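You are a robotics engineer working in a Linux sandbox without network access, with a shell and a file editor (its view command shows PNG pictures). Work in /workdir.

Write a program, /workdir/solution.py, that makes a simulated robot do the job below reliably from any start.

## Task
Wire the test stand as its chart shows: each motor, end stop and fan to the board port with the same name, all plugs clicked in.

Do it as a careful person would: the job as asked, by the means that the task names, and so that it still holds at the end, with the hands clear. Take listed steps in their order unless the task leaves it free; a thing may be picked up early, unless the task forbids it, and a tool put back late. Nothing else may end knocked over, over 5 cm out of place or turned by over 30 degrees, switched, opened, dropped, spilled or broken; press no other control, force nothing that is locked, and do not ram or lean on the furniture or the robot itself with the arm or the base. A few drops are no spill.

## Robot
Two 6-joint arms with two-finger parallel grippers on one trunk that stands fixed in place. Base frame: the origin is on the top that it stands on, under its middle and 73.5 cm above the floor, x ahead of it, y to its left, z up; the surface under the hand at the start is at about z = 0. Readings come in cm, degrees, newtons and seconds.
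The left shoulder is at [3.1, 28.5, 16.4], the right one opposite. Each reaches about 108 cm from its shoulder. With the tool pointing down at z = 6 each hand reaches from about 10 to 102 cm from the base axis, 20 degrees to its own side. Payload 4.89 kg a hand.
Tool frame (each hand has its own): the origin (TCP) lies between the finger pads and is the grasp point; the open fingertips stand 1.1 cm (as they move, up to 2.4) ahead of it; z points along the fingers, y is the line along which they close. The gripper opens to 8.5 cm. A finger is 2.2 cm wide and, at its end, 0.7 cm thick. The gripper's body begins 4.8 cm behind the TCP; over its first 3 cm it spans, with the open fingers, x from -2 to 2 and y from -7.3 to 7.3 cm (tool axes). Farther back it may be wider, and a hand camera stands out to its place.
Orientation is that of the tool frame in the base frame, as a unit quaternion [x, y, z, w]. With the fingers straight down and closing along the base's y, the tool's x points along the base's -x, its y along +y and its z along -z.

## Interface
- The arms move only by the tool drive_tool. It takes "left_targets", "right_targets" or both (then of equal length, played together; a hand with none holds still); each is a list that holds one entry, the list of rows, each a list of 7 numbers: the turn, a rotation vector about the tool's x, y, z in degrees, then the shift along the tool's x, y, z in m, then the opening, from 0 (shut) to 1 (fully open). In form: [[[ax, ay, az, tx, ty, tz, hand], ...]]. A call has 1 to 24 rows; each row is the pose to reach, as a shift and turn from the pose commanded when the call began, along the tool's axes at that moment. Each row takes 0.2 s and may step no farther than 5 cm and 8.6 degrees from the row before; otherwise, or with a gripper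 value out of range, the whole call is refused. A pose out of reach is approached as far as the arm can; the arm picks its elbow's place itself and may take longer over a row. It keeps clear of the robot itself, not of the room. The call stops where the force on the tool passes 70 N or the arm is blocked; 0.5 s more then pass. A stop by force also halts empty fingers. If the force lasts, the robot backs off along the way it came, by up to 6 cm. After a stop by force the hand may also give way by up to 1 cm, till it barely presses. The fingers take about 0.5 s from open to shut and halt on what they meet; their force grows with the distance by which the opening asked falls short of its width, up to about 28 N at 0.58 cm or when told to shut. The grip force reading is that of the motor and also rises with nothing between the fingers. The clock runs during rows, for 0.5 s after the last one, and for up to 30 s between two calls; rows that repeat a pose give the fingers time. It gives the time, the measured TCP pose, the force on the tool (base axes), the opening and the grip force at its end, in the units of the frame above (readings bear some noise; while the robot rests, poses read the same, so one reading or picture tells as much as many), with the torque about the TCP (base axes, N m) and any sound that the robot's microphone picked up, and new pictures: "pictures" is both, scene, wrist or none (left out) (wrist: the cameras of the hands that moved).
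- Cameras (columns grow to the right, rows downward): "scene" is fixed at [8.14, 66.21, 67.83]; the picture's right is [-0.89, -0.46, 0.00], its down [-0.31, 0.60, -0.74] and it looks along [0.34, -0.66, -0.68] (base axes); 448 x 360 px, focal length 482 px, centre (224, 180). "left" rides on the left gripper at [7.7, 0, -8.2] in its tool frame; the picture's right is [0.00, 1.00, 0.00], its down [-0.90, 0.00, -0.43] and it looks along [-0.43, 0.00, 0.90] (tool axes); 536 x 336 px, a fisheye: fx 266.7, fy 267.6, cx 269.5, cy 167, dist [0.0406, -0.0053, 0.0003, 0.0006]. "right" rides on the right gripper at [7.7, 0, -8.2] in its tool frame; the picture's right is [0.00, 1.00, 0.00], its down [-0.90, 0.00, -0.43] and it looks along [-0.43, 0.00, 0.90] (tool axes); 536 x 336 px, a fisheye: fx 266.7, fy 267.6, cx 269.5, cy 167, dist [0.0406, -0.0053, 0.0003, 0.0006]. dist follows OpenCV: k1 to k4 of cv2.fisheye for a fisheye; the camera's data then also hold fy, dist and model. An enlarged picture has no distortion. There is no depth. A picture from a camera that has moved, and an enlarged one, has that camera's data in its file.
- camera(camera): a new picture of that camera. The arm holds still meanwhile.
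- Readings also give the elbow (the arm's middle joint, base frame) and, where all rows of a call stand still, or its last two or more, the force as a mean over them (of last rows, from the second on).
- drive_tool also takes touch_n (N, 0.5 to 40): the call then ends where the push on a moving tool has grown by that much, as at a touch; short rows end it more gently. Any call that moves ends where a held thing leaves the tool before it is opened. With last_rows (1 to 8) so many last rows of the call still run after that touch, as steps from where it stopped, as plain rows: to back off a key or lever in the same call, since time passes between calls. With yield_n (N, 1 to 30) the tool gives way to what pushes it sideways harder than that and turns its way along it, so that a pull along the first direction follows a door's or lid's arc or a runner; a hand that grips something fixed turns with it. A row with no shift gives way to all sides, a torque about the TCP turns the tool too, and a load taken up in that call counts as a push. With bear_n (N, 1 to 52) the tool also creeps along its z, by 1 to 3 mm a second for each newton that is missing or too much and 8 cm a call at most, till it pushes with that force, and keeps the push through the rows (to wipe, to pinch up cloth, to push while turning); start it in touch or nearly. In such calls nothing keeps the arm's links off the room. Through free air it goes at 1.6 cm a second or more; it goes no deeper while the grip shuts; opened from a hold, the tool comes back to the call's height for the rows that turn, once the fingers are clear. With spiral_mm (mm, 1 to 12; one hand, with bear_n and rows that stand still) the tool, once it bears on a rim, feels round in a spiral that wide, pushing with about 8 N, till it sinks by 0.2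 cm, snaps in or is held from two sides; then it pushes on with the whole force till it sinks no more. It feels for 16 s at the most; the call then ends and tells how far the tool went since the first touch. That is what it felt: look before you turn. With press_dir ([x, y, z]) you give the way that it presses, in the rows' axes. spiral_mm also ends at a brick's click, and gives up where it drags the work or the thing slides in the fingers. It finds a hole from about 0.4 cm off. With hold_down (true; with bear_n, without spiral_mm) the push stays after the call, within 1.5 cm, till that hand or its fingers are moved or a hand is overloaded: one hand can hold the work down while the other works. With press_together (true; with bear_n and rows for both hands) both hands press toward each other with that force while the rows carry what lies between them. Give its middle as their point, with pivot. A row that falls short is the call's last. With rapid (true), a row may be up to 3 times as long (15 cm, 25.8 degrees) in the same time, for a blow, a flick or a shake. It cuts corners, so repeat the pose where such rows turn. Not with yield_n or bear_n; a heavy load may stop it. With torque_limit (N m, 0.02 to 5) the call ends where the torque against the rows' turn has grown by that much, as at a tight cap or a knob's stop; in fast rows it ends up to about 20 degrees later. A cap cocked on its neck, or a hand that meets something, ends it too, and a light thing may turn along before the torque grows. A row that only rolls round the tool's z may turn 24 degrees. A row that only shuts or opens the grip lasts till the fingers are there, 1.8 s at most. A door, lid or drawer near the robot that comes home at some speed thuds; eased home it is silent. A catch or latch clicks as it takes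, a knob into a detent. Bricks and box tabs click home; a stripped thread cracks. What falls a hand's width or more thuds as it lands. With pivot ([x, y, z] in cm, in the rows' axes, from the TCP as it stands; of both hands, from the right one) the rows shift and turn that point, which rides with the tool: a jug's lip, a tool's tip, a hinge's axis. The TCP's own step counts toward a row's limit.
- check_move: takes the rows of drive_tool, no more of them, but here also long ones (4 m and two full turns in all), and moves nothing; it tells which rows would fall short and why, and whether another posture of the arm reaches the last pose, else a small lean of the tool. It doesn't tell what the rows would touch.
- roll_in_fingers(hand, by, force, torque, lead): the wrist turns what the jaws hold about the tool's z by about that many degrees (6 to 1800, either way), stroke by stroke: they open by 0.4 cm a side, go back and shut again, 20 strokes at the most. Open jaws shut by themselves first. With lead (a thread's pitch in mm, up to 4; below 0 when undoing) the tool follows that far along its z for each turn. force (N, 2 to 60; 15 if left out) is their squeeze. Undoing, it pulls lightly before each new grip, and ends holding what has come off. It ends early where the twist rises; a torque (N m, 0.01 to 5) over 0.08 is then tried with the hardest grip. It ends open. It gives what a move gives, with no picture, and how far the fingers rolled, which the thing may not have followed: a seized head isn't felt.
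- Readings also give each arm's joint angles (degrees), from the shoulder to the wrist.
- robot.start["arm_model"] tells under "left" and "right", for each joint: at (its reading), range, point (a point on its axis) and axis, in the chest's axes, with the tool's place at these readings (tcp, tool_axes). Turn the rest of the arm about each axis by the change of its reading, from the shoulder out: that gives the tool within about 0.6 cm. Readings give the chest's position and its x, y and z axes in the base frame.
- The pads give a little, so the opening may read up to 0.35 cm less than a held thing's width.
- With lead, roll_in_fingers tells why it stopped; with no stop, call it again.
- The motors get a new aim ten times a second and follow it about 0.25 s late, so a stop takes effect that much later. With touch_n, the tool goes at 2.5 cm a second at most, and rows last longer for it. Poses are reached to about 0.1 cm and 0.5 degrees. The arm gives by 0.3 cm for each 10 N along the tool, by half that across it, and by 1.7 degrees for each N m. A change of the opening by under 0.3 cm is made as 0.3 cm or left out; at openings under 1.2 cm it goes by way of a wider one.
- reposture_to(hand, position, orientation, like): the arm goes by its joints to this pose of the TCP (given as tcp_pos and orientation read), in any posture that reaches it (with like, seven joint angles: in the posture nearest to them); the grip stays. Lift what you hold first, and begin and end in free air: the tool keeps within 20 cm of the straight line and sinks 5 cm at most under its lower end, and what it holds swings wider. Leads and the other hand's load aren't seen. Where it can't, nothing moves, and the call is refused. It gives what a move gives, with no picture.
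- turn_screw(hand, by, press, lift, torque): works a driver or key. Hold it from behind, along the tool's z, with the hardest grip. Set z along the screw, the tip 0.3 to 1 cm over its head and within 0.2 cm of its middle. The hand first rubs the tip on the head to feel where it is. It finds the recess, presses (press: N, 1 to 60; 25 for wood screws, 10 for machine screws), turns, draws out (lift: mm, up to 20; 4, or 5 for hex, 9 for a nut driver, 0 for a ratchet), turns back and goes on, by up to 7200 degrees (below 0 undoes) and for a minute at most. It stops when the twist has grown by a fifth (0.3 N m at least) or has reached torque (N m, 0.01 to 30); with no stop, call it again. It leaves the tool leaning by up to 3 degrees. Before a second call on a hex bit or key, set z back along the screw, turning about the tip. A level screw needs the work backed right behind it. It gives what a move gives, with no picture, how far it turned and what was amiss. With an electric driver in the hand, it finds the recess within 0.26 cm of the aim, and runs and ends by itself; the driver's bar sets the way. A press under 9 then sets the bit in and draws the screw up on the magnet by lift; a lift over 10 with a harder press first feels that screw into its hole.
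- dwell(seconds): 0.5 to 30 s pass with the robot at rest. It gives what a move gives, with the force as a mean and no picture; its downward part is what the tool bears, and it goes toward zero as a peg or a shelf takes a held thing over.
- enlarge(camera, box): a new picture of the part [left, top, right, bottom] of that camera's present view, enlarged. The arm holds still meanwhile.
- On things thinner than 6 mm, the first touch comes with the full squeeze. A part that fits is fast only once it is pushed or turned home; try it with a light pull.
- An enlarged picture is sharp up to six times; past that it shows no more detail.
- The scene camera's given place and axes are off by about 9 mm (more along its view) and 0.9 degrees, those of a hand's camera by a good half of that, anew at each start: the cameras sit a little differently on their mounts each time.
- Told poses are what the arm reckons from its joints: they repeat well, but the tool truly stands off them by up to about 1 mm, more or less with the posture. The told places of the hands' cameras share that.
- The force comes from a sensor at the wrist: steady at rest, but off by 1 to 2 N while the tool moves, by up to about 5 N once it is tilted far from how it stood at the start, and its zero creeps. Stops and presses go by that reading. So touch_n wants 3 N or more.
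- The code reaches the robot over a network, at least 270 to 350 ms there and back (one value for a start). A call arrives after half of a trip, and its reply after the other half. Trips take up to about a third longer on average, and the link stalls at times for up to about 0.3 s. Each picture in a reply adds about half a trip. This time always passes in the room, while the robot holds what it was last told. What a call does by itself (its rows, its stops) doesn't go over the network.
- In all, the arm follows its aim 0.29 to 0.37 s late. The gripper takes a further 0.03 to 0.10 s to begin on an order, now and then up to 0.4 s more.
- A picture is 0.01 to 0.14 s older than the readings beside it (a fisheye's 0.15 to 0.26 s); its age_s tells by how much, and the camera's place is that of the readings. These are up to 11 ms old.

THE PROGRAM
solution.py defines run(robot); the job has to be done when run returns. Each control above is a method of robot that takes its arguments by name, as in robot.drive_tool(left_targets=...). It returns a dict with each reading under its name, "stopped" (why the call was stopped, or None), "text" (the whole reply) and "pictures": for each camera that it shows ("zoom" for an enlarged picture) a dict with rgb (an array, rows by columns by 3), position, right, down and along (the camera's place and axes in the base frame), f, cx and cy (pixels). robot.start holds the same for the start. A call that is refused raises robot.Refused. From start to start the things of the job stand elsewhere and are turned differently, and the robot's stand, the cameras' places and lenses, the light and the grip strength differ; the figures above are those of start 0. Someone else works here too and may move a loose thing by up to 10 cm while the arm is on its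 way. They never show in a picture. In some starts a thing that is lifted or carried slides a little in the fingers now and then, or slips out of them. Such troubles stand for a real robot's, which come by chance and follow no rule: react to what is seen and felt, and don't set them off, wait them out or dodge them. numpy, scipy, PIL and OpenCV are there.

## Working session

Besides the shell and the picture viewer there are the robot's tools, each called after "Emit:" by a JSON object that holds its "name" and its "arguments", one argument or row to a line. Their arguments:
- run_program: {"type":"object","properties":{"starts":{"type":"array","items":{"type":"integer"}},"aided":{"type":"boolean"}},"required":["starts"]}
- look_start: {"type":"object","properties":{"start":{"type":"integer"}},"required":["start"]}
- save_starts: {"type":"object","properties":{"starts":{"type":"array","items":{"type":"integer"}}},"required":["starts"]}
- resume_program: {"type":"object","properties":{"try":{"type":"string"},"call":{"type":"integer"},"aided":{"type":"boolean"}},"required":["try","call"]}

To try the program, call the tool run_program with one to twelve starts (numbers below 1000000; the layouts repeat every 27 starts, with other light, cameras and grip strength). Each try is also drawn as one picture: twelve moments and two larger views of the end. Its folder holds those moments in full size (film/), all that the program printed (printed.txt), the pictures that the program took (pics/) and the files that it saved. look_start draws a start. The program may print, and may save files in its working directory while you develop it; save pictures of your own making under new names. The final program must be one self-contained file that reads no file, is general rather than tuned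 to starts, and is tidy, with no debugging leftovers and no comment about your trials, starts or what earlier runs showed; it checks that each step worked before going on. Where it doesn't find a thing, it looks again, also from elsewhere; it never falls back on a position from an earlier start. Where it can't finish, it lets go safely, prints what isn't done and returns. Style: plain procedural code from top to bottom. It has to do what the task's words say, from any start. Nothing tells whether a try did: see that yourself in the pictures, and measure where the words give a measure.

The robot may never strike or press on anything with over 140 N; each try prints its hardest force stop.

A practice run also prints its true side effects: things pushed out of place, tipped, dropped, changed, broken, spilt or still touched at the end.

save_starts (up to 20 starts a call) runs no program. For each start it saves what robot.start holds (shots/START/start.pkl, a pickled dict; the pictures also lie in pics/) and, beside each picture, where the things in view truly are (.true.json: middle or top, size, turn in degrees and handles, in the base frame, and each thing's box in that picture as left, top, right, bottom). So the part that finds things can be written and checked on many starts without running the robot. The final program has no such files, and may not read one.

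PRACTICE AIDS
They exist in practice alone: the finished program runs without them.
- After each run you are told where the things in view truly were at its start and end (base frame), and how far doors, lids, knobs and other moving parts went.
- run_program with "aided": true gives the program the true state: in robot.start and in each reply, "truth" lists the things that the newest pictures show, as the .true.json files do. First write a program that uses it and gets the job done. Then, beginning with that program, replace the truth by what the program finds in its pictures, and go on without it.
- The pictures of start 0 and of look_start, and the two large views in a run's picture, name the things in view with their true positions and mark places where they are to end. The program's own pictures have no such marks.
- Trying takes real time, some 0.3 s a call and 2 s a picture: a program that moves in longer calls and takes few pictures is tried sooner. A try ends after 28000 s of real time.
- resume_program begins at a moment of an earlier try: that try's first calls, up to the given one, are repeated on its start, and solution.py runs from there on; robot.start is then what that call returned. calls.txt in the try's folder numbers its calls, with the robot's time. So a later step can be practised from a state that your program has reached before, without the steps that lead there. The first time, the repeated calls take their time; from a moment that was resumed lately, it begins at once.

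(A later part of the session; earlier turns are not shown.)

```bash
cd /workdir; cat dev/p4.py
```

```text
# ---------------------------------------------------------------- picking up

def survey(hand, plugged, aside):
    """A view of the side of the top that this hand serves, and the leads in it."""
    def robot_body(ground):
        x, y = np.moveaxis(in_base_frame(hand, ground), -1, 0)
        return (x < 16.5) & (abs(y) > 31) | (x < 7) & (abs(y) < 9)

    axes = tool_axes(0, -13)
    place = np.array([-17.5, -(14 + aside) * hand["side"], 46])
    move(hand, rise(hand, 14), *turning(hand, (place - axes @ CAMERA_PLACE, axes)), opening=FULL_OPENING)
    cams = [look(hand, column, 108, 216) for column in (174, 364)]
    view = overhead(cams, (-42, place[1] - 38), (2, place[1] + 38), 0.08, robot_body)
    return view, find_leads(view, plugged)


def look_closely(hand, colour, *poses):
    """A close view of some plugs and their poses there, or None if one has gone."""
    middle, axes = np.mean(poses, 0)[:2], tool_axes(np.clip(poses[0][2], -45, 45), -5)
    move(hand, (np.array([max(middle[0], -28), middle[1], 25]) - axes @ CAMERA_PLACE, axes))
    view = overhead([look_at(hand, np.array([*middle, 0]), 130)], middle - 7, middle + 7, 0.04)
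    poses, qualities = zip(*[fit_plug(view, colour, pose, 0.8 / len(poses)) for pose in poses])
    return (view, *poses) if min(qualities) > 0.45 else None


def pinch_pose(point, yaw, lean, clearance):
    """The tool's pose with the fingertips over a point and their lowest corner so far above the top."""
    axes = tool_axes(yaw, lean)
    tip = np.array([*point[:2], clearance + FINGER_WIDTH / 2 * abs(np.sin(np.radians(lean)))])
    return tip - FINGERTIP * axes[:, 2], axes


def plug_pinch(pose, clearance=0.14):
    return pinch_pose(placed(pose, np.array([-0.35, 0, 0]))[0], pose[2], LEAN, clearance)


def raised(pose, height):
    return pose[0] + height * UP, pose[1]


def clears_stand(pose):
    """Whether the fingers, the knuckles, the camera and the wrist keep off the stand and its chart."""
    parts = (((-1.1, 1.1), 1.9, FINGERTIP), ((-1.5, 1.5), 4.0, -1.5), ((-2, 2), 6.5, -4.8), ((4, 10), 3, -6.7), ((-6, 6), 6, -24))
    x, y, z = (pose[0] + np.array([[x, y, z] for xs, half, z in parts for x in xs for y in (-half, half)]) @ pose[1].T).T
    return bool(((x < -0.7) | (x < 4) & (z > np.where(abs(y) < 11, 7, 11))).all())


def can_pinch(hand, *poses):
    return all(map(clears_stand, poses)) and in_reach(hand, raised(poses[0], 12), *poses, raised(poses[-1], 12))


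def pinch(hand, pose, opening, short):
    """Comes down on a pose and shuts the fingers. Gives the width held, or 0 if they were stopped more than `short` above it."""
    if not move(hand, rise(hand, 14), *turning(hand, raised(pose, 12)), raised(pose, 3.5), opening=opening):
        return 0.0
    trim(hand, *raised(pose, 3.5))
    if not move(hand, pose, touch_n=4) and hand["aim"][0][2] > pose[0][2] + short:
        return 0.0
    move(hand, opening=0)
    return read(hand, "gripper_width")


def let_go(hand):
    """Opens the fingers and lifts them clear, giving way to a cord that clings to them."""
    narrow = np.clip(read(hand, "gripper_width") + 0.9, 1.5, FULL_OPENING)
    move(hand, opening=narrow)
    for opening in (narrow, max(narrow, 4.0)):
        for _ in range(3):
            if shift(hand, np.array([-0.2, 0, 2.6]), opening=opening, touch_n=4):
                break
            way = 2.5 * unit(force(hand) * [1, 1, 0.5])
            shift(hand, np.array([min(way[0], -2.5 - hand["aim"][0][0]), *way[1:]]), touch_n=4)
    move(hand, rise(hand, 14))


def take_plug(hand, view, pose, opening=2.3):
    """Gives the width held, and the grip: the plug's middle in the tool's frame, and the lean that holds it level."""
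    beside = placed(pose, lattice(np.arange(-1.6, 1.0, 0.15), (-1.8, -1.6, -1.4, -1.2, -1.0, 1.0, 1.2, 1.4, 1.6, 1.8), (-0.4,)))
    width = pinch(hand, plug_pinch(pose, 0.42 if shows(view, "thing", beside).max() > 0.75 else 0.14), opening, 0.5)
    place, axes = tool_pose(hand)
    return width, ((np.array([*pose[:2], BODY[2]]) - place) @ axes * [1, 0, 1], LEAN)


def holding(grip, centre, yaw=0.0, roll=0.0):
    """The tool's pose that puts the held plug level at a place and heading."""
    axes = tool_axes(yaw, grip[1], roll)
    return np.array(centre) - axes @ grip[0], axes


def set_down(hand, grip):
    place, axes = hand["aim"]
    shift(hand, (BODY[2] + 0.15 - (place + axes @ grip[0])[2]) * UP, touch_n=4)


def free_spot(view, near):
    """A bare place on the top close to a point."""
    spots = lattice(np.arange(-20, -6.5), near[1] + np.arange(-6, 6.5), [0])[0]
    clutter = sample(cv2.GaussianBlur(view["maps"]["thing"], (0, 0), 1.5 / view["pixel"]), project(view, spots))
    return spots[(clutter + 0.008 * np.linalg.norm(spots[:, :2] - near, axis=1)).argmin(), :2]


def roll_over(hand, grip, pose, way):
    """Tips a plug that was taken on its side, so that it falls flat when it is let go."""
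    for roll, x in itertools.product((52 * way, -52 * way), (pose[0], pose[0] - 5)):
        upright, tipped = holding(grip, [x, pose[1], 3.0], pose[2]), holding(grip, [x, pose[1], 2.0], pose[2], roll)
        if clears_stand(tipped) and in_reach(hand, upright, tipped, raised(tipped, 14)):
            return move(hand, rise(hand, upright[0][2]), upright, raised(tipped, 1), tipped, touch_n=5)
    return False


# ---------------------------------------------------------------- plugging in

def nose_depth(hand, grip):
    place, axes = tool_pose(hand)
    return (place + axes @ grip[0])[0] + NOSE_END


def line_up(hand, colour, grip, port):
    """Holds a plug just before a port and looks at both. Gives the grip as it is seen and the port's mouth, or None."""
    for _ in range(3):
        trim(hand, *holding(grip, [-NOSE_END - STAND_OFF, port, PORT_Z]))
        place, axes = tool_pose(hand)
        cam = look(hand, 269, 235, 120)
        pose, quality = fit_held(cam, colour, place + axes @ grip[0])
        lean = grip[1] + pose[3] - 2
        if quality < 0.6 or not -4 < lean < 40:
            return None
        settled = abs(max(lean, 4) - grip[1]) < 5
        grip = (pose[:3] + 0.035 * UP - place) @ axes, max(lean, 4)
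        if settled:
            mouth, shown = fit_port(cam, colour, port)
            return grip, mouth if shown > 0.45 else np.array([0, port, PORT_Z])
    return None


def push_on(hand, grip, hardest):
    """Pushes a plug on in short steps and eases off. Gives "clicked", "blocked" at the mouth, "stuck" inside, or "nothing"."""
    heard(hand, "snap")
    depths, outcome = 2 * [nose_depth(hand, grip)], None
    while outcome is None:
        shift(hand, np.array([0.25, 0, 0]), pace=0.5)
        depths.append(nose_depth(hand, grip))
        push = -force(hand)[0]
        if heard(hand, "snap"):
            outcome = "clicked"
        elif push > 17 and depths[-1] < min(0.45, depths[-3] + 0.08):
            outcome = "blocked"
        elif push > hardest or depths[-1] > 1.25 or len(depths) > 20:
            outcome = "stuck" if push > 15 else "nothing"
    shift(hand, np.array([force(hand)[0] / STIFFNESS, 0, 0]))
    return outcome


def press_home(hand, port):
    """Presses on the back of the plug in a port with the fingers astride its cord. Gives whether it sits home."""
    place, axes = plug_pinch(np.array([-BODY[0], port, 0]), PORT_Z - BODY[2] + 0.14)
    corner = np.array([-FINGER_WIDTH / 2, 0, FINGERTIP])
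    behind = place - [2.9, 0, 0], axes
    move(hand, rise(hand, 14), raised(behind, 5), opening=2.0)
    move(hand, behind, touch_n=4)
    move(hand, opening=1.0)
    grip = corner + [BODY[0], 0, 0] @ axes, LEAN
    move(hand, (place - [1.7, 0, 0], axes), pace=1.0, touch_n=4)
    outcome = push_on(hand, grip, 42)
    home = outcome == "clicked" or outcome == "stuck" and nose_depth(hand, grip) > 0.6
    shift(hand, np.array([-0.6, 0, 0]))
    let_go(hand)
    return home


def insert(hand, colour, grip, port):
    """From just before a port, pushes the held plug in. Gives how that went, and the grip."""
    outcome = "blocked"
    for dither in (0, 0.1, -0.15):
        lined = line_up(hand, colour, grip, port)
        if lined is None:
            break
        grip, mouth = lined
        before = holding(grip, mouth + [-NOSE_END - 0.3, 0, dither])
        move(hand, before, pace=0.5, touch_n=4)
        trim(hand, *before)
        outcome = push_on(hand, grip, 32)
        if outcome != "blocked":
            break
        grip = grip[0] - [nose_depth(hand, grip) - 0.05, 0, 0] @ before[1], grip[1]
        shift(hand, np.array([-STAND_OFF, 0, 0]), pace=1.0)
    return outcome, grip


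def plug_in(hand, view, end, port, route, way):
    """Takes a loose plug along a route to a port. Gives whether it clicked in; if not, it is laid down again."""
    close = look_closely(hand, end["colour"], end["pose"])
    if close is None:
        return False
    width, grip = take_plug(hand, *close)
    outcome = None
    if abs(width - 2 * BODY[1]) < 0.08:
        stops = [raised(hand["aim"], 4)] + [holding(grip, point) for point in route]
        stops += [holding(grip, [-5, port, 4.2]), holding(grip, [-NOSE_END - STAND_OFF, port, PORT_Z])]
        spot = None
        if move(hand, *stops, touch_n=7) and read(hand, "gripper_width") > 1:
            outcome, grip = insert(hand, end["colour"], grip, port)
            spot = free_spot(view, (-10, port))
        if outcome not in ("clicked", "stuck") and read(hand, "gripper_width") > 1:
            if spot is not None:
                move(hand, holding(grip, [-5, port, PORT_Z]), holding(grip, [*spot, 4]), touch_n=12)
            set_down(hand, grip)
    elif width > 1:
        roll_over(hand, grip, close[1], way)
    let_go(hand)
    return outcome == "clicked" or outcome == "stuck" and press_home(hand, port)


# ---------------------------------------------------------------- making room

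def depth_in(points, outlines):
    """How far points lie inside the deepest of some outlines; below 0 outside of them all."""
    depth = np.full(points.shape[:-1], -99.0)
    for outline in outlines:
        sides = ConvexHull(outline[:, :2]).equations
        depth = np.maximum(depth, -(points[..., :2] @ sides[:, :2].T + sides[:, 2]).max(-1))
    return depth


def distance(points, others):
    return cKDTree(others).query(points)[0]


def plug_points(ends):
    poses = np.array([end["pose"] for end in ends if end["port"] is None] + [[99.0, 0, 0]])
    return placed(poses, lattice((-1, 0, 1, 1.7), (-0.55, 0.55), (0,))).reshape(-1, 3)[:, :2]


def finely(path):
    return np.linspace(path[:-1], path[1:], 5, endpoint=False).transpose(1, 0, 2).reshape(-1, 3)


def covered(view, lead, other):
    """For each millimetre along a lead's cord, whether another lead lies over it there; of two alike, whether they meet."""
    fine = finely(lead["path"])
    apart = np.minimum(distance(fine, finely(other["path"])), distance(fine[:, :2], plug_points(other["ends"])) - 0.3)
    if other["colour"] == lead["colour"]:
        return apart < 0.3
    own, others = (shows(view, which["colour"], fine) for which in (lead, other))
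    return (apart < 0.4) & (own < 0.5 * others) & (others > 0.35)


def cord_points(leads):
    return np.vstack([np.full((1, 2), 99.0)] + [lead["path"][:, :2] for lead in leads])


def loose_ends(view, leads):
    """Each loose plug with its lead, its cord's path from there, the lead's other end, and what else lies about."""
    ends = []
    for lead in leads:
        others = [other for other in leads if other is not lead]
        around = {"cords": cord_points(others), "anchored": cord_points(itertools.filterfalse(is_loose, others)),
                  "plugs": plug_points([end for other in others for end in other["ends"]])}
        under = np.any([covered(view, lead, other) & is_loose(other) for other in others] + [finely(lead["path"])[:, 2] < 0], 0)
        for way in (1, -1):
            (end, partner), path = lead["ends"][::way], lead["path"][::way]
            if end["port"] is None:
                ends.append(dict(end, **around, lead=lead, colour=lead["colour"], path=path[:, :2], partner=partner,
                                 pinned=under.any(), free=0.1 * np.argmax(np.r_[under[::way], True])))
    return ends


def hemmed_in(end):
    """Whether a cord crosses a loose plug, or another plug lies where the fingers must go."""
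    def within(points, half_length, half_width):
        return (abs((points - end["pose"][:2]) @ turn("z", end["pose"][2])[:2, :2]) < [half_length, half_width]).all(1).any()

    return (within(np.vstack([end["cords"], end["path"][10:]]), 1.8, 0.8)
            or within(np.vstack([end["plugs"], plug_points([end["partner"]])]), 1.7, 1.85))


def off_robot(hand, points):
    """How far points are from the robot's trunk and from its arms' feet."""
    feet = [(hand["robot"].start["arm_model"][name]["point"][0][:2], 10.5) for name in SIDE] + [((0, 0), 7)]
    return np.min([np.linalg.norm(in_base_frame(hand, points) - place, axis=-1) - radius for place, radius in feet], 0)


def out_of_reach(hand, points):
    """Whether plugs at these points would be hard to get at, with the camera behind them."""
    x, y = in_base_frame(hand, points).T
    return ((points[:, 0] > -6) | (x < 13) | (abs(points[:, 1]) > 35) | (abs(y) > 10 + 1.05 * x)
            | (off_robot(hand, points - [10, 0]) < 2.5))


def place_cost(hand, end, points, keep_off):
    """How bad it would be for a plug to lie at these points."""
    return (15 * ramp(depth_in(points, keep_off), -3.5, 0) + 12 * out_of_reach(hand, points)
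            + 5 * ramp(distance(points, end["cords"]), 3.0, 1.5) + 7 * ramp(distance(points, end["plugs"]), 3.5, 2.0))


def move_cost(hand, end, moves, keep_off):
    """What each (x, y, twist) of a lead's end costs, wherever it is pinched; that counts in the lead's other plug."""
    pose, partner, steps = end["pose"], end["partner"], moves[:, :2]
    length, backward = np.linalg.norm(steps, axis=1), unit(end["path"][20] - pose[:2])
    cost = (0.12 * length + 3 * ramp(length, 5, 2) + 20 * (length < 2) + 6 * ramp(abs(wrap(pose[2] + moves[:, 2])), 45, 150)
            + 0.02 * abs(moves[:, 2]) + 8 * ramp(steps @ backward, end["free"] - 2, end["free"] + 3))
    if partner["port"] is None:
        apart, legs = partner["pose"][:2] - pose[:2], end["path"][-21] - end["path"][20]
        across = unit(legs - legs @ backward * backward)
        other = partner["pose"][:2] + (np.linalg.norm(apart) < 8) * np.outer(steps @ backward, backward)
        cost += 0.4 * place_cost(hand, end, other, keep_off) + 6 * np.maximum(steps @ across - (apart @ across - 3.0), 0)
    return cost


def lead_grip(end, k):
    """Where to pinch a lead: for k above 0 at that point of its cord's path, at 0 by its plug, and below 0 further forward.

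    A cord is taken a little off its middle if a finger must get in beside another one.
    """
    path, pose = end["path"], end["pose"]
    if k <= 0:
        return np.array([*placed(pose, np.array([-0.6 * k, 0, 0]))[0, :2], pose[2]])
< truncated lines 320-398 >
...d["ends"]))
    along, across = abs((plug_points([end for other in others for end in other["ends"]]) - pose[:2]) @ turn("z", pose[2])[:2, :2]).T
    room = across[along < 1.9].min(initial=99) - apart[1] / 2 - BODY[1] - FINGER_THICKNESS
    side_by_side = all(end["seen"] for end in lead["ends"]) and (apart < [1.1, 5.8, 35]).all()
    held_down = distance(plug_points(lead["ends"]), cord_points(itertools.filterfalse(is_loose, others))).min() < 0.8
    return min(2 * room, 1.2) if side_by_side and room > 0.25 and not held_down else None


def footprint(lead):
    """Points along a loose lead from nose to nose."""
    first, last = (placed(end["pose"], np.array([[NOSE_END, 0, 0], [0, 0, 0]]))[0] for end in lead["ends"])
    return np.vstack([first, lead["path"][np.linspace(0, len(lead["path"]) - 1, 22).astype(int)], last[::-1]])[:, :2]


def plugs_of(points):
    return points[..., [0, 1, -2, -1], :]


def gap(first, second):
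    """The least distance between two sets of points; one of them may be a stack of sets."""
    return (distance(first, second) if second.ndim == 2 else distance(second, first)).min(-1)


def clash(first, goal, later):
    """How much a lead hinders one that is wired before it and then ends up at a goal; all as footprints."""
    swept = np.concatenate([first + share * (goal - first) for share in (0.25, 0.5, 0.75, 1)], -2)
    return (10 * ramp(gap(first, later), 2.4, 1.0) + 5 * ramp(gap(plugs_of(first), plugs_of(later)), 4.5, 2.2)
            + 4 * ramp(gap(swept, plugs_of(later)), 2.8, 0.8) + 2 * ramp(gap(swept, later), 1.5, 0.5))


def weigh_berths(hand, view, lead, job, bows):
    """A lead's footprint as it lies and at each place that it might be carried to, with those places and their own costs."""
    points, (pose, _) = footprint(lead), pair_pose(*(end["pose"] for end in lead["ends"]))
    berth = np.array(BERTHS[abs(job)]) * [1, np.sign(job)]
    poses = np.array([pose, *itertools.product(np.arange(-28, -6.9, 1.5), berth[1] + np.arange(-15, 15.1, 1.5), range(-36, 37, 12))])
    points = poses[:, None, :2] + (points - pose[:2]) @ turn("z", poses[:, 2:] - pose[2])[:, :2, :2].transpose(0, 2, 1)
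    astray = (out_of_reach(hand, poses[:, :2]) | (off_robot(hand, points).min(1) < 1.5) | (abs(points[..., 1]).max(1) > 38)
              | (shows(view, "unseen", np.insert(points, 2, 0, axis=2)).mean(1) > 0.1))
    costs = (12 * ramp(depth_in(plugs_of(points), bows).max(1), -2, 0.3) + 2 * ramp(depth_in(points, bows).max(1), -1, 1)
             + 0.1 * np.linalg.norm(poses[:, :2] - berth, axis=1) + 0.02 * abs(poses[:, 2]))
    costs[1:] += 4 + 50 * astray[1:]
    return {"lead": lead, "job": job, "poses": poses, "points": points, "costs": costs}


def best_carries(queue, moved, depth, known):
    """The gain of the best few carries, and those as (lead's number in the queue, its place's number)."""
    best = 0, []
    for k, item in enumerate(queue):
        if depth and item["play"] and k not in moved and item["below"] <= moved.keys():
            costs = item["costs"].copy()
            for j, other in enumerate(queue):
                key, points = (k, j, moved.get(j, 0)), other["points"][moved.get(j, 0)]
                if j != k and key not in known:
                    known[key] = clash(item["points"], item["goal"], points) if k < j else clash(points, other["goal"], item["points"])
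                costs += known.get(key, 0) * queue[min(j, k)]["weight"]
            place = 1 + costs[1:].argmin()
            gain, later = best_carries(queue, {**moved, k: place}, depth - 1, known)
            best = max(best, (0.95 * gain + costs[0] - costs[place], [(k, place)] + later))
    return best


def plan_carry(hand, view, leads, jobs, plugged, bows, carried):
    """The next lead to lift off the others or out of their way, with the place for it; or None."""
    queue, left = [], list(leads)
    for job in jobs + [y * hand["side"] for y in BERTHS]:
        lead = lead_for(job, left, plugged)
        if lead is not None and is_loose(lead):
            left = [other for other in left if other is not lead]
            queue.append(weigh_berths(hand, view, lead, job, bows + [bow(item["job"]) for item in queue if item["job"] in jobs]))
    for item in queue:
        lead, job = item["lead"], item["job"]
        others = [other for other in leads if other is not lead]
        port = natural_port({"path": lead["path"][:, :2]}, job)
        item["goal"] = bow(port)[np.linspace(0, 64, item["points"].shape[1]).astype(int), :2]
        item["below"] = {next((j for j, it in enumerate(queue) if it["lead"] is other), -1) for other in others if covered(view, lead, other).any()}
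        item["play"] = pair_play(lead, others) if job in jobs or (lead["path"][:, 1] * hand["side"]).min() < 4 else None
        item["weight"] = 1.0 if job in jobs else 0.3
        item["costs"][1:] += 3 * carried.count(job)
    known = {}
    for _ in range(12):
        carries = best_carries(queue, {}, 3, known)[1]
        if not carries:
            return None
        item, place = queue[carries[0][0]], carries[0][1]
        if not can_pinch(hand, plug_pinch(item["poses"][0])):
            item["play"] = None
        elif can_pinch(hand, plug_pinch(item["poses"][place])):
            return dict(item, goal=item["poses"][place])
        else:
            item["costs"][1:] += 50 * (np.linalg.norm((item["poses"][1:] - item["poses"][place]) / [3, 3, 20], axis=1) < 1)
    return None


def carry(hand, plan):
    """Takes a lead by both plugs, tilts its loop up, and lays it down at its new place. Gives whether it got there."""
    lead, goal = plan["lead"], plan["goal"]
    close = look_closely(hand, lead["colour"], *(end["pose"] for end in lead["ends"]))
    if close is None:
        return False
    pose, apart = pair_pose(*close[1:])
    width, grip = take_plug(hand, close[0], pose, min(apart[1] + 2 * BODY[1] + plan["play"], FULL_OPENING))
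    tilted, short_of_goal = (grip[0], LEAN - 22), placed(goal, np.array([-1.0, 0, 0]))[0]
    arrived = abs(width - 4 * BODY[1]) < 0.3 and move(
        hand, holding(grip, [*pose[:2], 2], pose[2]), holding(tilted, [*pose[:2], 7], pose[2]),
        holding(tilted, [*short_of_goal[:2], 7], goal[2]), holding(grip, [*goal[:2], 2], goal[2]), touch_n=6)
    if read(hand, "gripper_width") > 1 and width > 1:
        set_down(hand, grip)
    let_go(hand)
    return arrived


# ---------------------------------------------------------------- the job

def natural_port(end, job):
    """Of a job's two ports, the one that this plug reaches without putting a loop in its cord."""
    x, y = (end["path"] - end["path"][0]).T
    return (min if x[:-1] @ y[1:] < y[:-1] @ x[1:] else max)(job, MATE[job])


def lead_for(job, leads, plugged):
    """The lead that is begun for a job, else the loose one that lies nearest to where it is wanted, else None."""
    side, colour = np.sign(job), dict(PORTS)[job]
    if {job, MATE[job]} & plugged:
        return next((lead for lead in leads if any(end["port"] in (job, MATE[job]) for end in lead["ends"])), None)
    jobs = [y for y in BOARD_Y if y * side > 0 and dict(PORTS)[y] == colour and not {y, MATE[y]} & plugged]
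    loose = [lead for lead in leads if is_loose(lead) and lead["colour"] == colour]
    loose = sorted(loose, key=lambda lead: -side * lead["path"][:, 1].mean())[:len(jobs)]
    return loose[0 if abs(job) == max(map(abs, jobs)) else -1] if loose else None


def buried(end, bows):
    """Whether a plug of a loose lead lies among the bows."""
    return is_loose(end["lead"]) and depth_in(end["pose"][:2], bows) > -1


def trouble(hand, end, bows, tried):
    """What speaks against taking a plug where it lies; 0 if nothing does."""
    pose = end["pose"]
    return (4 * (not end["seen"]) + 2 * hemmed_in(end) + 1.2 * buried(end, bows) + 8 * (not can_pinch(hand, plug_pinch(pose)))
            + 0.6 * sum(past["k"] == 0 and np.linalg.norm((past["grip"] - pose)[:2]) < 1.5 for past in tried))


def next_plug(hand, ends, job, bows, tried):
    """Of a lead's loose ends the one to go on with, its port, its trouble, and the end that is to blame for that."""
    ways = []
    for end in ends:
        own = trouble(hand, end, bows, tried)
        if end["partner"]["port"] is not None:
            return end, MATE[end["partner"]["port"]], own, end
        other, port = next(other for other in ends if other is not end), natural_port(end, job)
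        others = 1.2 * buried(other, bows)
        spread = (other["pose"][1] - port) * np.sign(MATE[port] - port)
        ways.append((own + 4 * ramp(spread, 12, -2), end, port, max(own, others), end if own >= others else other))
    return min(ways, key=lambda way: way[0])[1:]


def plan_route(hand, view, end, port, bows):
    """Points through which a plug is carried, so that the other one of its lead doesn't get caught in the bows.

    A lead that lies under another loose one is lifted till it hangs free, and is laid down afresh.
    """
    x, y = end["pose"][:2]
    routes = [[(-8, port, CARRYING_HEIGHT)]]
    if is_loose(end["lead"]):
        ahead = max(-12 - x, 0)
        lane = end["partner"]["pose"][:2] + np.outer(np.linspace(0, ahead + 3, 6), [1, 0])
        if depth_in(lane, bows).max() < -1.5:
            routes = [[(x + ahead, y, CARRYING_HEIGHT), (-9, port, CARRYING_HEIGHT)]] + routes
        else:
            routes = [[(turn_x, port, CARRYING_HEIGHT)] for turn_x in (-16, -13, -10.5) if turn_x > x] + routes
        if end["pinned"]:
            trailing = np.array([-4, 4 * np.sign(MATE[port] - port)])
            down = free_spot(view, trailing + [-14, (port + MATE[port]) / 2]) - trailing
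            routes = [[(x - 3, y, 12), (x - 3 + step / 3, y - step * np.sign(y), HANGING_HEIGHT),
                       (*down, HANGING_HEIGHT), (*down, 20), (-8, port, 6)] for step in (0, 3, 6, 9, 12)] + routes
    for route in routes[:-1]:
        if in_reach(hand, *[raised(plug_pinch(np.array([*point[:2], 0])), point[2] - BODY[2]) for point in route]):
            return route
    return routes[-1]


def make_way(hand, view, leads, ends, jobs, plugged, bows, tried):
    """A plan to draw back a plug that lies where the next job's lead has to go, or None."""
    taken = [lead_for(job, leads, plugged) for job in jobs]
    sweeps = [np.vstack([bow(job)] + ([] if lead is None else [lead["path"]])) for job, lead in zip(jobs, taken)]
    for end in sorted(ends, key=lambda end: -end["pose"][0]):
        place = end["pose"][:2]
        in_the_way = depth_in(place, sweeps[:1]) > 0.3 or depth_in(place, [bow(jobs[0])]) > -1.5
        if in_the_way and end["seen"] and is_loose(end["lead"]) and end["lead"] is not taken[0] and not buried(end, bows):
            before = next((k for k, lead in enumerate(taken) if lead is end["lead"]), len(taken))
            plan = plan_drag(hand, view, end, bows + sweeps[:before], tried)
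            if plan and plan["cost"] < 13:
                return plan
    return None


def set_free(hand, view, culprit, ends, bows, tried):
    """A plan to draw a plug that can't be taken, or the plug beside it, to a better place; or None."""
    near = [end for end in ends if end is culprit or hemmed_in(culprit) and np.linalg.norm((end["pose"] - culprit["pose"])[:2]) < 2.6]
    plans = [plan_drag(hand, view, end, bows if is_loose(end["lead"]) else [], tried) for end in near]
    return min(filter(None, plans), key=lambda plan: plan["cost"], default=None)


def wire_side(hand, plugged):
    """Wires the half of the stand across from this hand's arm, making room where that is needed."""
    order = [-y * hand["side"] for y in BERTHS]
    tries, cleared, tried, carried = dict.fromkeys(order, 0), dict.fromkeys(order, 0), [], []
    for _ in range(70):
        if heard(hand, "pop"):
            plugged -= {y for y in sorted(plugged) if y * hand["side"] < 2 and not press_home(hand, y)}
        jobs = sorted([job for job in order if not {job, MATE[job]} <= plugged and tries[job] < 20],
                      key=lambda job: (tries[job] // 10, not {job, MATE[job]} & plugged))
        if not jobs:
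            return
        job, count = jobs[0], tries[jobs[0]] % 10
        view, leads = survey(hand, plugged, (0, 0, 0, 5, 0, 0, -5, 0, 0, -20)[count])
        if "pop" in hand["sounds"]:
            continue
        ends, lead = loose_ends(view, leads), lead_for(job, leads, plugged)
        bows = [other["path"] for other in leads if all(end["port"] is not None for end in other["ends"])]
        own = [end for end in ends if end["lead"] is lead]
        if not own:
            tries[job] += 3
            continue
        if is_loose(lead) and cleared[job] < 8:
            cleared[job] += 1
            plan = plan_carry(hand, view, leads, jobs, plugged, bows, carried)
            if plan:
                carry(hand, plan)
                carried.append(plan["job"])
                continue
            plan = make_way(hand, view, leads, ends, jobs, plugged, bows, tried)
            if plan:
                tried.append(dict(plan, failed=not drag(hand, plan, 2)))
                continue
        tries[job] += 1
        end, port, risk, culprit = next_plug(hand, own, job, bows, tried)
        failures = sum(past["failed"] for past in tried)
        plan = set_free(hand, view, culprit, ends, bows, tried) if risk > 0.7 + 0.2 * (count + failures) else None
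        if plan:
            shaken_out = count in (3, 7) and is_loose(lead) and depth_in(lead["path"], bows).max() < -1
            tried.append(dict(plan, failed=not drag(hand, plan, 20 if shaken_out else 2 if count < 5 else 5)))
        elif risk < 4 and plug_in(hand, view, end, port, plan_route(hand, view, end, port, bows), (-1) ** failures):
            plugged.add(port)
            tries[job], tried, carried = 0, [], []
        else:
            tried.append({"colour": end["colour"], "k": 0, "grip": end["pose"], "failed": True})


def run(robot):
    hands = [new_hand(robot, name) for name in SIDE]
    plugged, stand = set(), None
    for hand, idle in 2 * (hands[::-1], hands):
        if all(y in plugged for y, _ in PORTS if y * hand["side"] < 0):
            continue
        park(idle)
        unpark(hand)
        stand = find_stand(hand) if stand is None else stand
        if stand is None:
            continue
        if not hand["measured"]:
            stand = measure_stand(hand, stand)
        try:
            if hand["measured"]:
                wire_side(hand, plugged)
        except robot.Refused as refusal:
            print(f"The {hand['name']} arm refused a call: {refusal}")
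            if hand["opening"] == 0:
                shift(hand, min(3.0 - hand["aim"][0][2], 0) * UP, touch_n=4)
                let_go(hand)
        move(hand, rise(hand, 30), opening=FULL_OPENING)
    missing = [name for name, y in zip(CHART, BOARD_Y) if not {y, MATE[y]} <= plugged]
    print("Not wired: " + ", ".join(missing) if missing else "All leads are wired and clicked in.")
```

```bash
cd /workdir; sed -n 315,402p dev/p4.py
```

```text
    A cord is taken a little off its middle if a finger must get in beside another one.
    """
    path, pose = end["path"], end["pose"]
    if k <= 0:
        return np.array([*placed(pose, np.array([-0.6 * k, 0, 0]))[0, :2], pose[2]])
    along, others = unit(path[k - 2] - path[k + 2]), np.vstack([end["cords"], path[k + 9:]])
    away = path[k] - others[np.linalg.norm(others - path[k], axis=1).argmin()]
    aside = 0.3 * (np.linalg.norm(away) < 1.7) * unit(away - away @ along * along)
    return np.array([*(path[k] + aside), np.degrees(np.arctan2(along[1], along[0]))])


def grip_cost(view, end, k, grip, opening):
    """What speaks against pinching a lead at its k-th grip."""
    room = np.outer((-1, 1), opening / 2 + np.array([0, 0.35, 0.7])).ravel()
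    fingers = placed(grip, lattice(np.arange(-1.3, 1.4, 0.2), room, (-0.4,)))
    crowded = shows(view, "thing", fingers).max() + shows(view, "unseen", fingers).max()
    if k <= 0:
        return 2 * crowded + 99 * (hemmed_in(dict(end, pose=grip)) or not end["seen"]) - 0.25 * k
    path = end["path"]
    shown = shows(view, end["colour"], np.c_[path[k - 2:k + 3], np.full(5, CORD_RADIUS)]).mean()
    neighbour = distance(path[k - 2:k + 3], np.vstack([end["cords"], path[k + 9:]])).min()
    return 0.5 + 0.06 * k + 8 * crowded + 6 * ramp(shown, 0.5, 0.2) + 8 * ramp(neighbour, 1.1, 0.7)


def plan_drag(hand, view, end, keep_off, tried):
    """Where to pinch a plug or its cord, and where to take it so that the plug lies free and outside some outlines.

    Gives the cheapest plan that is in reach, or None.
    """
    path, pose, port = end["path"], end["pose"], end["partner"]["port"]
    twists = (0,) if abs(pose[2]) < 75 else (0, -35, 35, -70, 70)
    moves = np.array(list(itertools.product(np.arange(-22.5, 9.1, 1.5), np.arange(-10.5, 10.6, 1.5), twists)))
    steps, turns = moves[:, :2], turn("z", moves[:, 2:])[:, :2, :2]
    length, shares = np.linalg.norm(steps, axis=1), np.linspace(0.1, 1, 10)[:, None, None]
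    common, plans = move_cost(hand, end, moves, keep_off), []
    for k in (-2, 0, *range(4, 35, 2)):
        grip, opening = lead_grip(end, k), 1.5 if k > 0 else 2.3
        plug = grip[:2] + steps + turns @ (pose - grip)[:2]
        fingers_way, plug_way = grip[:2] + shares * steps, pose[:2] + shares * (plug - pose[:2])
        cost = (common + place_cost(hand, end, plug, keep_off) + grip_cost(view, end, k, grip, opening)
                + max(k, 0) * (0.002 * abs(moves[:, 2]) + 0.012 * np.linalg.norm(steps - length[:, None] * unit((grip - pose)[:2]), axis=1))
                + 12 * (distance(fingers_way, end["anchored"]) < 1.3).any(0) + 5 * (distance(plug_way, end["cords"]) < 0.7)[2:].any(0)
                + length * (0.2 * (distance(fingers_way, end["cords"]) < 1.3) + 0.4 * (distance(fingers_way, end["plugs"]) < 1.8)
                            + 0.3 * (distance(plug_way, end["plugs"]) < 1.2)).mean(0)
                + sum(2 + 3 * past["failed"] for past in tried if past["colour"] == end["colour"] and abs(past["k"] - k) < 4))
        if port is not None:
            cost += 10 * np.maximum(np.linalg.norm(fingers_way[-1] - [-3, port], axis=1) - (CORD_LENGTH - k / 2 - 6), 0)
        plans += [{"cost": cost[i], "colour": end["colour"], "k": k, "grip": grip, "move": moves[i], "opening": opening}
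                  for i in np.argsort(cost)[:3]]
    for plan in sorted(plans, key=lambda plan: plan["cost"]):
        grip, clearance = plan["grip"], 0.04 if plan["k"] > 0 else 0.4
        for facing in sorted(wrap(grip[2] + np.array([0, 180])), key=abs):
            poses = pinch_pose(grip, facing, 0, clearance), pinch_pose(grip + plan["move"], facing + plan["move"][2], 0, clearance + 0.1)
            if plan["cost"] < 60 and can_pinch(hand, *poses):
                return dict(plan, poses=poses)
    return None


def drag(hand, plan, lift):
    """Pinches a cord or a plug, lifts it and draws it over the top. Gives whether it got there."""
    start, end = plan["poses"]
    held = pinch(hand, start, plan["opening"], 1.25) > 0.1
    arrived = held and move(hand, raised(start, lift), raised(end, min(lift, 5)), touch_n=4)
    if held and not arrived:
        back = (start[0] - hand["aim"][0]) * [1, 1, 0]
        shift(hand, min(np.linalg.norm(back), 3) * unit(back))
    if held:
        shift(hand, (end[0][2] - hand["aim"][0][2]) * UP, touch_n=4)
    let_go(hand)
    return arrived


# ---------------------------------------------------------------- laying the leads apart

def pair_pose(first, second):
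    """The pose midway between two plugs, and how far the second is from the first along it, across it and in heading."""
    twist = wrap(second[2] - first[2])
    pose = np.array([*(first + second)[:2] / 2, wrap(first[2] + twist / 2)])
    return pose, abs(np.array([*((second - first)[:2] @ turn("z", pose[2])[:2, :2]), twist]))


def pair_play(lead, others):
    """How much wider than a lead's two plugs the fingers may open to take both, or None if they can't."""
    pose, apart = pair_pose(*(end["pose"] for end in lead["ends"]))
    along, across = abs((plug_points([end for other in others for end in other["ends"]]) - pose[:2]) @ turn("z", pose[2])[:2, :2]).T
    room = across[along < 1.9].min(initial=99) - apart[1] / 2 - BODY[1] - FINGER_THICKNESS
    side_by_side = all(end["seen"] for end in lead["ends"]) and (apart < [1.1, 5.8, 35]).all()
    held_down = distance(plug_points(lead["ends"]), cord_points(itertools.filterfalse(is_loose, others))).min() < 0.8
```

```bash
cd /workdir; cat dev/p1.py
```

```text
"""Wires the test stand: every lead from its bracket to the board port of the same name.

Lengths are in cm. The stand's frame has x into its face, y to the left and its origin on
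the top, under the middle of the face. A plug's frame has its origin in the middle of the
body and x towards the nose.
"""
import itertools

import cv2
import numpy as np
from scipy import ndimage
from scipy.spatial import ConvexHull, cKDTree
from scipy.spatial.transform import Rotation

SIDE = {"left": 1, "right": -1}

# The chart, and the ports from left to right.
CHART = {"HEAD FAN": "red", "X STOP": "yellow", "X": "black", "Y": "black",
         "Z": "black", "E": "black", "Y STOP": "yellow", "PART FAN": "red"}
BOARD_Y = [11.2, 8.0, 4.8, 1.6, -1.6, -4.8, -8.0, -11.2]
BRACKET_Y = [30.4, 25.8, 21.2, 16.4, -16.4, -21.2, -25.8, -30.4]
PORTS = list(zip(BOARD_Y + BRACKET_Y, 2 * list(CHART.values())))
MATE = dict(zip(BOARD_Y + BRACKET_Y, BRACKET_Y + BOARD_Y))
PORT_Z = 3.0
RIM_WIDTH = {"red": 0.83, "yellow": 1.07, "black": 1.31}
RIM_HEIGHT = 0.71
LABEL_WIDTH, LABEL_HEIGHT, LABEL_Z = 2.72, 1.63, 5.1

# The leads.
COLOURS = ("black", "red", "yellow")
BODY = np.array([1.0, 0.7, 0.6])
NOSE_WIDTH = {"red": 0.68, "yellow": 0.92, "black": 1.16}
NOSE_HEIGHT = 0.56
NOSE_END = 1.8
COLLAR_END = -1.4
CORD_RADIUS = 0.18
CORD_LENGTH = 32.0
BOW_DEPTH = 14.5

# The order of the jobs on one side, by their board ports, and where each one's lead is best laid out.
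BERTHS = {1.6: (-9, 7), 8.0: (-9, 22), 4.8: (-9, 31), 11.2: (-22, 14)}

# The hands.
FULL_OPENING = 8.5
FINGERTIP = 2.35
FINGER_WIDTH, FINGER_THICKNESS = 2.2, 0.7
CAMERA_PLACE = np.array([7.7, 0.0, -8.2])
CAMERA_AXIS = np.array([-0.429, 0.0, 0.903])
LEAN = 14.0
STAND_OFF = 1.3
CARRYING_HEIGHT, HANGING_HEIGHT = 4.6, 33.0
STIFFNESS = 28.0
UP = np.array([0.0, 0.0, 1.0])


# ---------------------------------------------------------------- geometry

def turn(axis, degrees):
    return Rotation.from_euler(axis, degrees, degrees=True).as_matrix()


def spin(vector):
    return Rotation.from_rotvec(vector).as_matrix()


def unit(v):
    return v / (np.linalg.norm(v, axis=-1, keepdims=True) + 1e-12)


def ramp(v, low, high):
    return np.clip((v - low) / (high - low), 0.0, 1.0)


def wrap(degrees):
    return (degrees + 180.0) % 360.0 - 180.0


def heading(axes):
    return float(np.degrees(np.arctan2(axes[1, 0], axes[0, 0])))


def tool_axes(yaw=0.0, lean=0.0, roll=0.0):
    """Fingers down, then rolled, leant back from the heading and turned to it."""
    return turn("z", yaw) @ turn("x", roll) @ turn("y", 180.0 - lean)


def grid_search(score, centre, spans, steps):
    """The best point of a grid round the centre, and its score."""
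    ticks = [c + step * np.arange(-round(span / step), round(span / step) + 1) for c, span, step in zip(centre, spans, steps)]
    points = np.stack(np.meshgrid(*ticks), -1).reshape(-1, len(centre))
    scores = np.concatenate([score(part) for part in np.array_split(points, len(points) // 4000 + 1)])
    return points[scores.argmax()], scores.max()


def robust_fit(residuals, start, spread, noise, centre=None):
    """One linearised fit that discounts outliers, with a normal prior of the given spread."""
    centre = start if centre is None else centre
    first = residuals(start)
    slopes = np.array([(residuals(start + 1e-3 * s * e) - first) / 1e-3
                       for s, e in zip(spread, np.eye(len(start)))]).T
    step = np.zeros(len(start))
    for width in (20, 10, 5, 3, 2, 2, 2, 2):
        weight = 1 / (noise ** 2 + ((first + slopes @ step) / width) ** 2)
        normal = slopes.T @ (slopes * weight[:, None]) + np.eye(len(start))
        step = -np.linalg.solve(normal, slopes.T @ (weight * first) + (start - centre) / spread)
    return start + step * spread


# ---------------------------------------------------------------- cameras

def camera(picture):
    """A picture with its camera, in the base frame as the robot tells it."""
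    u, _, v = np.linalg.svd(np.array([picture["right"], picture["down"], picture["along"]]).T)
    return {"rgb": picture["rgb"], "place": np.array(picture["position"], float), "axes": u @ v,
            "focal": np.array([picture["f"], picture.get("fy", picture["f"])]),
            "centre": np.array([picture["cx"], picture["cy"]]) - 0.5,
            "dist": picture.get("dist") if picture.get("model") == "fisheye" else None}


def remount(cam, error):
    """The camera shifted and turned along its own axes."""
    return dict(cam, place=cam["place"] + cam["axes"] @ error[:3], axes=cam["axes"] @ spin(error[3:]))


def seen_from(cam, origin, axes):
    """The camera in another frame."""
    return dict(cam, place=(cam["place"] - origin) @ axes, axes=axes.T @ cam["axes"])


def project(cam, points):
    q = (points - cam["place"]) @ cam["axes"]
    if cam["dist"] is None:
        flat = q[..., :2] / np.maximum(q[..., 2:], 1e-3)
    else:
        angle = np.arctan2(np.linalg.norm(q[..., :2], axis=-1, keepdims=True), q[..., 2:])
        flat = unit(q[..., :2]) * angle * np.polyval([*cam["dist"][::-1], 1.0], angle ** 2)
    return cam["centre"] + cam["focal"] * flat


def in_picture(cam, pixels, margin=1):
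    size = np.array(cam["rgb"].shape[1::-1])
    return ((pixels >= margin) & (pixels <= size - 1 - margin)).all(-1)


def sample(image, pixels):
    """Values of an image at an array of (column, row)."""
    count = pixels.size // 2
    rows = np.resize(pixels.astype(np.float32), (count // 1000 + 1, 1000, 2))
    values = cv2.remap(image, rows, None, cv2.INTER_LINEAR, borderMode=cv2.BORDER_REPLICATE)
    return values.reshape(-1, *image.shape[2:])[:count].reshape(pixels.shape[:-1] + image.shape[2:])


def brightness(cam):
    grey = cv2.cvtColor(cam["rgb"].astype(np.float32), cv2.COLOR_RGB2GRAY)
    return cv2.GaussianBlur(grey, (0, 0), 0.7)


def find_edges(cam, image, points, along, outward, reach, least, ridge=0.0):
    """Looks across a model's edges for a fall in the image, or for a light line of half width `ridge`.

    Gives the pixels found, the directions searched and which of them are sound.
    """
    pixels = project(cam, points)
    tangent = unit(project(cam, points + 0.01 * along) - pixels)
    normal = tangent[:, ::-1] * [-1, 1]
    normal *= np.sign(((project(cam, points + 0.01 * outward) - pixels) * normal).sum(1, keepdims=True))
    gap = int(round(2 * ridge)) if ridge else 2
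    offsets = np.arange(-int(2 * reach) - gap, int(2 * reach) + gap + 1) / 2
    line = pixels[:, None] + offsets[:, None] * normal[:, None]
    profile = np.mean([sample(image, line + k * tangent[:, None]) for k in range(-2, 3)], 0)
    inner, outer = profile[:, :-2 * gap], profile[:, 2 * gap:]
    score = profile[:, gap:-gap] - np.maximum(inner, outer) if ridge else inner - outer
    offsets = offsets[gap:-gap]
    best = (score * np.exp(-0.5 * (offsets / reach) ** 2)).argmax(1).clip(1, len(offsets) - 2)
    before, peak, after = (score[np.arange(len(best)), best + k] for k in (-1, 0, 1))
    shift = offsets[best] + (0.25 * (after - before) / np.maximum(2 * peak - before - after, 1e-6)).clip(-1, 1)
    sound = (peak > least) & (abs(shift) < reach - 0.5) & in_picture(cam, line).all(1)
    return pixels + shift[:, None] * normal, normal, sound


# ---------------------------------------------------------------- the stand

def face_outlines(rectangles, count):
    """Points on the sides of rectangles (y, z, width, height) in the face, with their directions."""
    points, along, outward = [], [], []
    for (y, z, width, height), sign, t in itertools.product(rectangles, (1, -1), np.linspace(-0.75, 0.75, count)):
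        points += [[0, y + sign * width / 2, z + t * height / 2], [0, y + t * width / 2, z + sign * height / 2]]
        along += [[0, 0, 1], [0, 1, 0]]
        outward += [[0, sign, 0], [0, 0, sign]]
    return np.array(points, float), np.array(along, float), np.array(outward, float)


def label_outlines(ys, count=7):
    return face_outlines([(y, LABEL_Z, LABEL_WIDTH, LABEL_HEIGHT) for y in ys], count)


def locate_stand(cams):
    """Rough (x, y, z, yaw) of the stand from its orange brackets and green board, or None."""
    brackets = np.array([[0, y + d, 3.0] for y in BRACKET_Y for d in (-1.5, 1.5)]
                        + [[x, y + d, 6.3] for y in BRACKET_Y[2:6] for d in (-1.5, 0, 1.5) for x in (0.5, 1.7)])
    beside = np.array([[0.5, y, z] for y in (-33.6, -13.2, 13.2, 33.6) for z in (3.0, 6.3)]
                      + [[x, y, z] for y in BRACKET_Y[2:6] for x, z in ((-0.6, 0.3), (3.0, 7.0))])
    board = np.array([[x, y, 6.5] for x in (1.0, 4.5) for y in np.arange(-11, 12, 2)])
    marks = []
    for cam in cams:
        r, g, b = cv2.GaussianBlur(cam["rgb"].astype(np.float32) + 4, (0, 0), 1).transpose(2, 0, 1)
        marks.append((ramp(r / g, 1.6, 2.4) * ramp(g / b, 1.1, 1.5), ramp(g / r, 1.05, 1.4)))

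    def score(poses):
        total = 0
        for points, mark, weight in ((brackets, 0, 1.0), (beside, 0, -0.8), (board, 1, 0.4)):
            world = poses[:, None, :3] + points @ turn("z", poses[:, 3:]).transpose(0, 2, 1)
            total += weight * np.mean([sample(m[mark], project(cam, world)) for cam, m in zip(cams, marks)], (0, 2))
        return total

    stand, _ = grid_search(score, [45, 0, 0, 0], [14, 24, 0, 12], [0.5, 0.8, 1, 2])
    stand, quality = grid_search(score, stand, [1.5, 1.5, 0, 3], [0.15, 0.15, 1, 0.5])
    return stand if quality > 0.5 else None


def label_offset(cam, image):
    """By how much the labels in a picture stand off their expected places."""
    points, _, outward = label_outlines(BOARD_Y + BRACKET_Y, 2)
    shown = in_picture(cam, project(cam, points), 20)
    points, outward = points[shown], outward[shown]
    ways = np.array([unit(points.mean(0) - cam["place"]), [0, 1, 0], UP])

    def score(steps):
        inner, outer = (sample(image, project(cam, (steps @ ways)[:, None] + points + d * outward)) for d in (-0.14, 0.14))
        return np.clip(inner - outer, -0.3, 0.3).mean(1)

    return grid_search(score, [0, 0, 0], [2.4, 3.0, 3.0], [0.4, 0.15, 0.15])[0] @ ways


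def calibrate(cams, stand):
    """Fits the stand's pose and the camera's mounting error to the labels in several pictures.

    Gives both, with the share of the labels' edges that agree.
    """
    points, along, outward = label_outlines(BOARD_Y + BRACKET_Y)
    images = [np.log(brightness(cam) + 10) for cam in cams]
    spread = np.array([2, 2, 0.03, 3] + 3 * [0.5] + 3 * [0.01] + len(cams) * (3 * [0.004] + 3 * [0.0001]))
    x = centre = np.r_[stand, np.zeros(len(spread) - 4)]

    def views(x):
        return [seen_from(remount(cam, x[4:10] + x[10 + 6 * i:16 + 6 * i]), x[:3], turn("z", x[3]))
                for i, cam in enumerate(cams)]

    def residuals(x):
        return np.concatenate([((project(cam, points[sound]) - pixels[sound]) * normal[sound]).sum(1)
                               for cam, (pixels, normal, sound) in zip(views(x), found)])

    for reach in (6, 5, 3, 3):
        found = [find_edges(cam, image, points + (label_offset(cam, image) if reach == 6 else 0), along, outward, reach, 0.08)
                 for cam, image in zip(views(x), images)]
        x = robust_fit(residuals, x, spread, 0.5, centre)
    shown = sum(in_picture(cam, project(cam, points), 5).sum() for cam in views(x))
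    return x[:4], x[4:10], (abs(residuals(x)) < 1).sum() / max(shown, 1)
```

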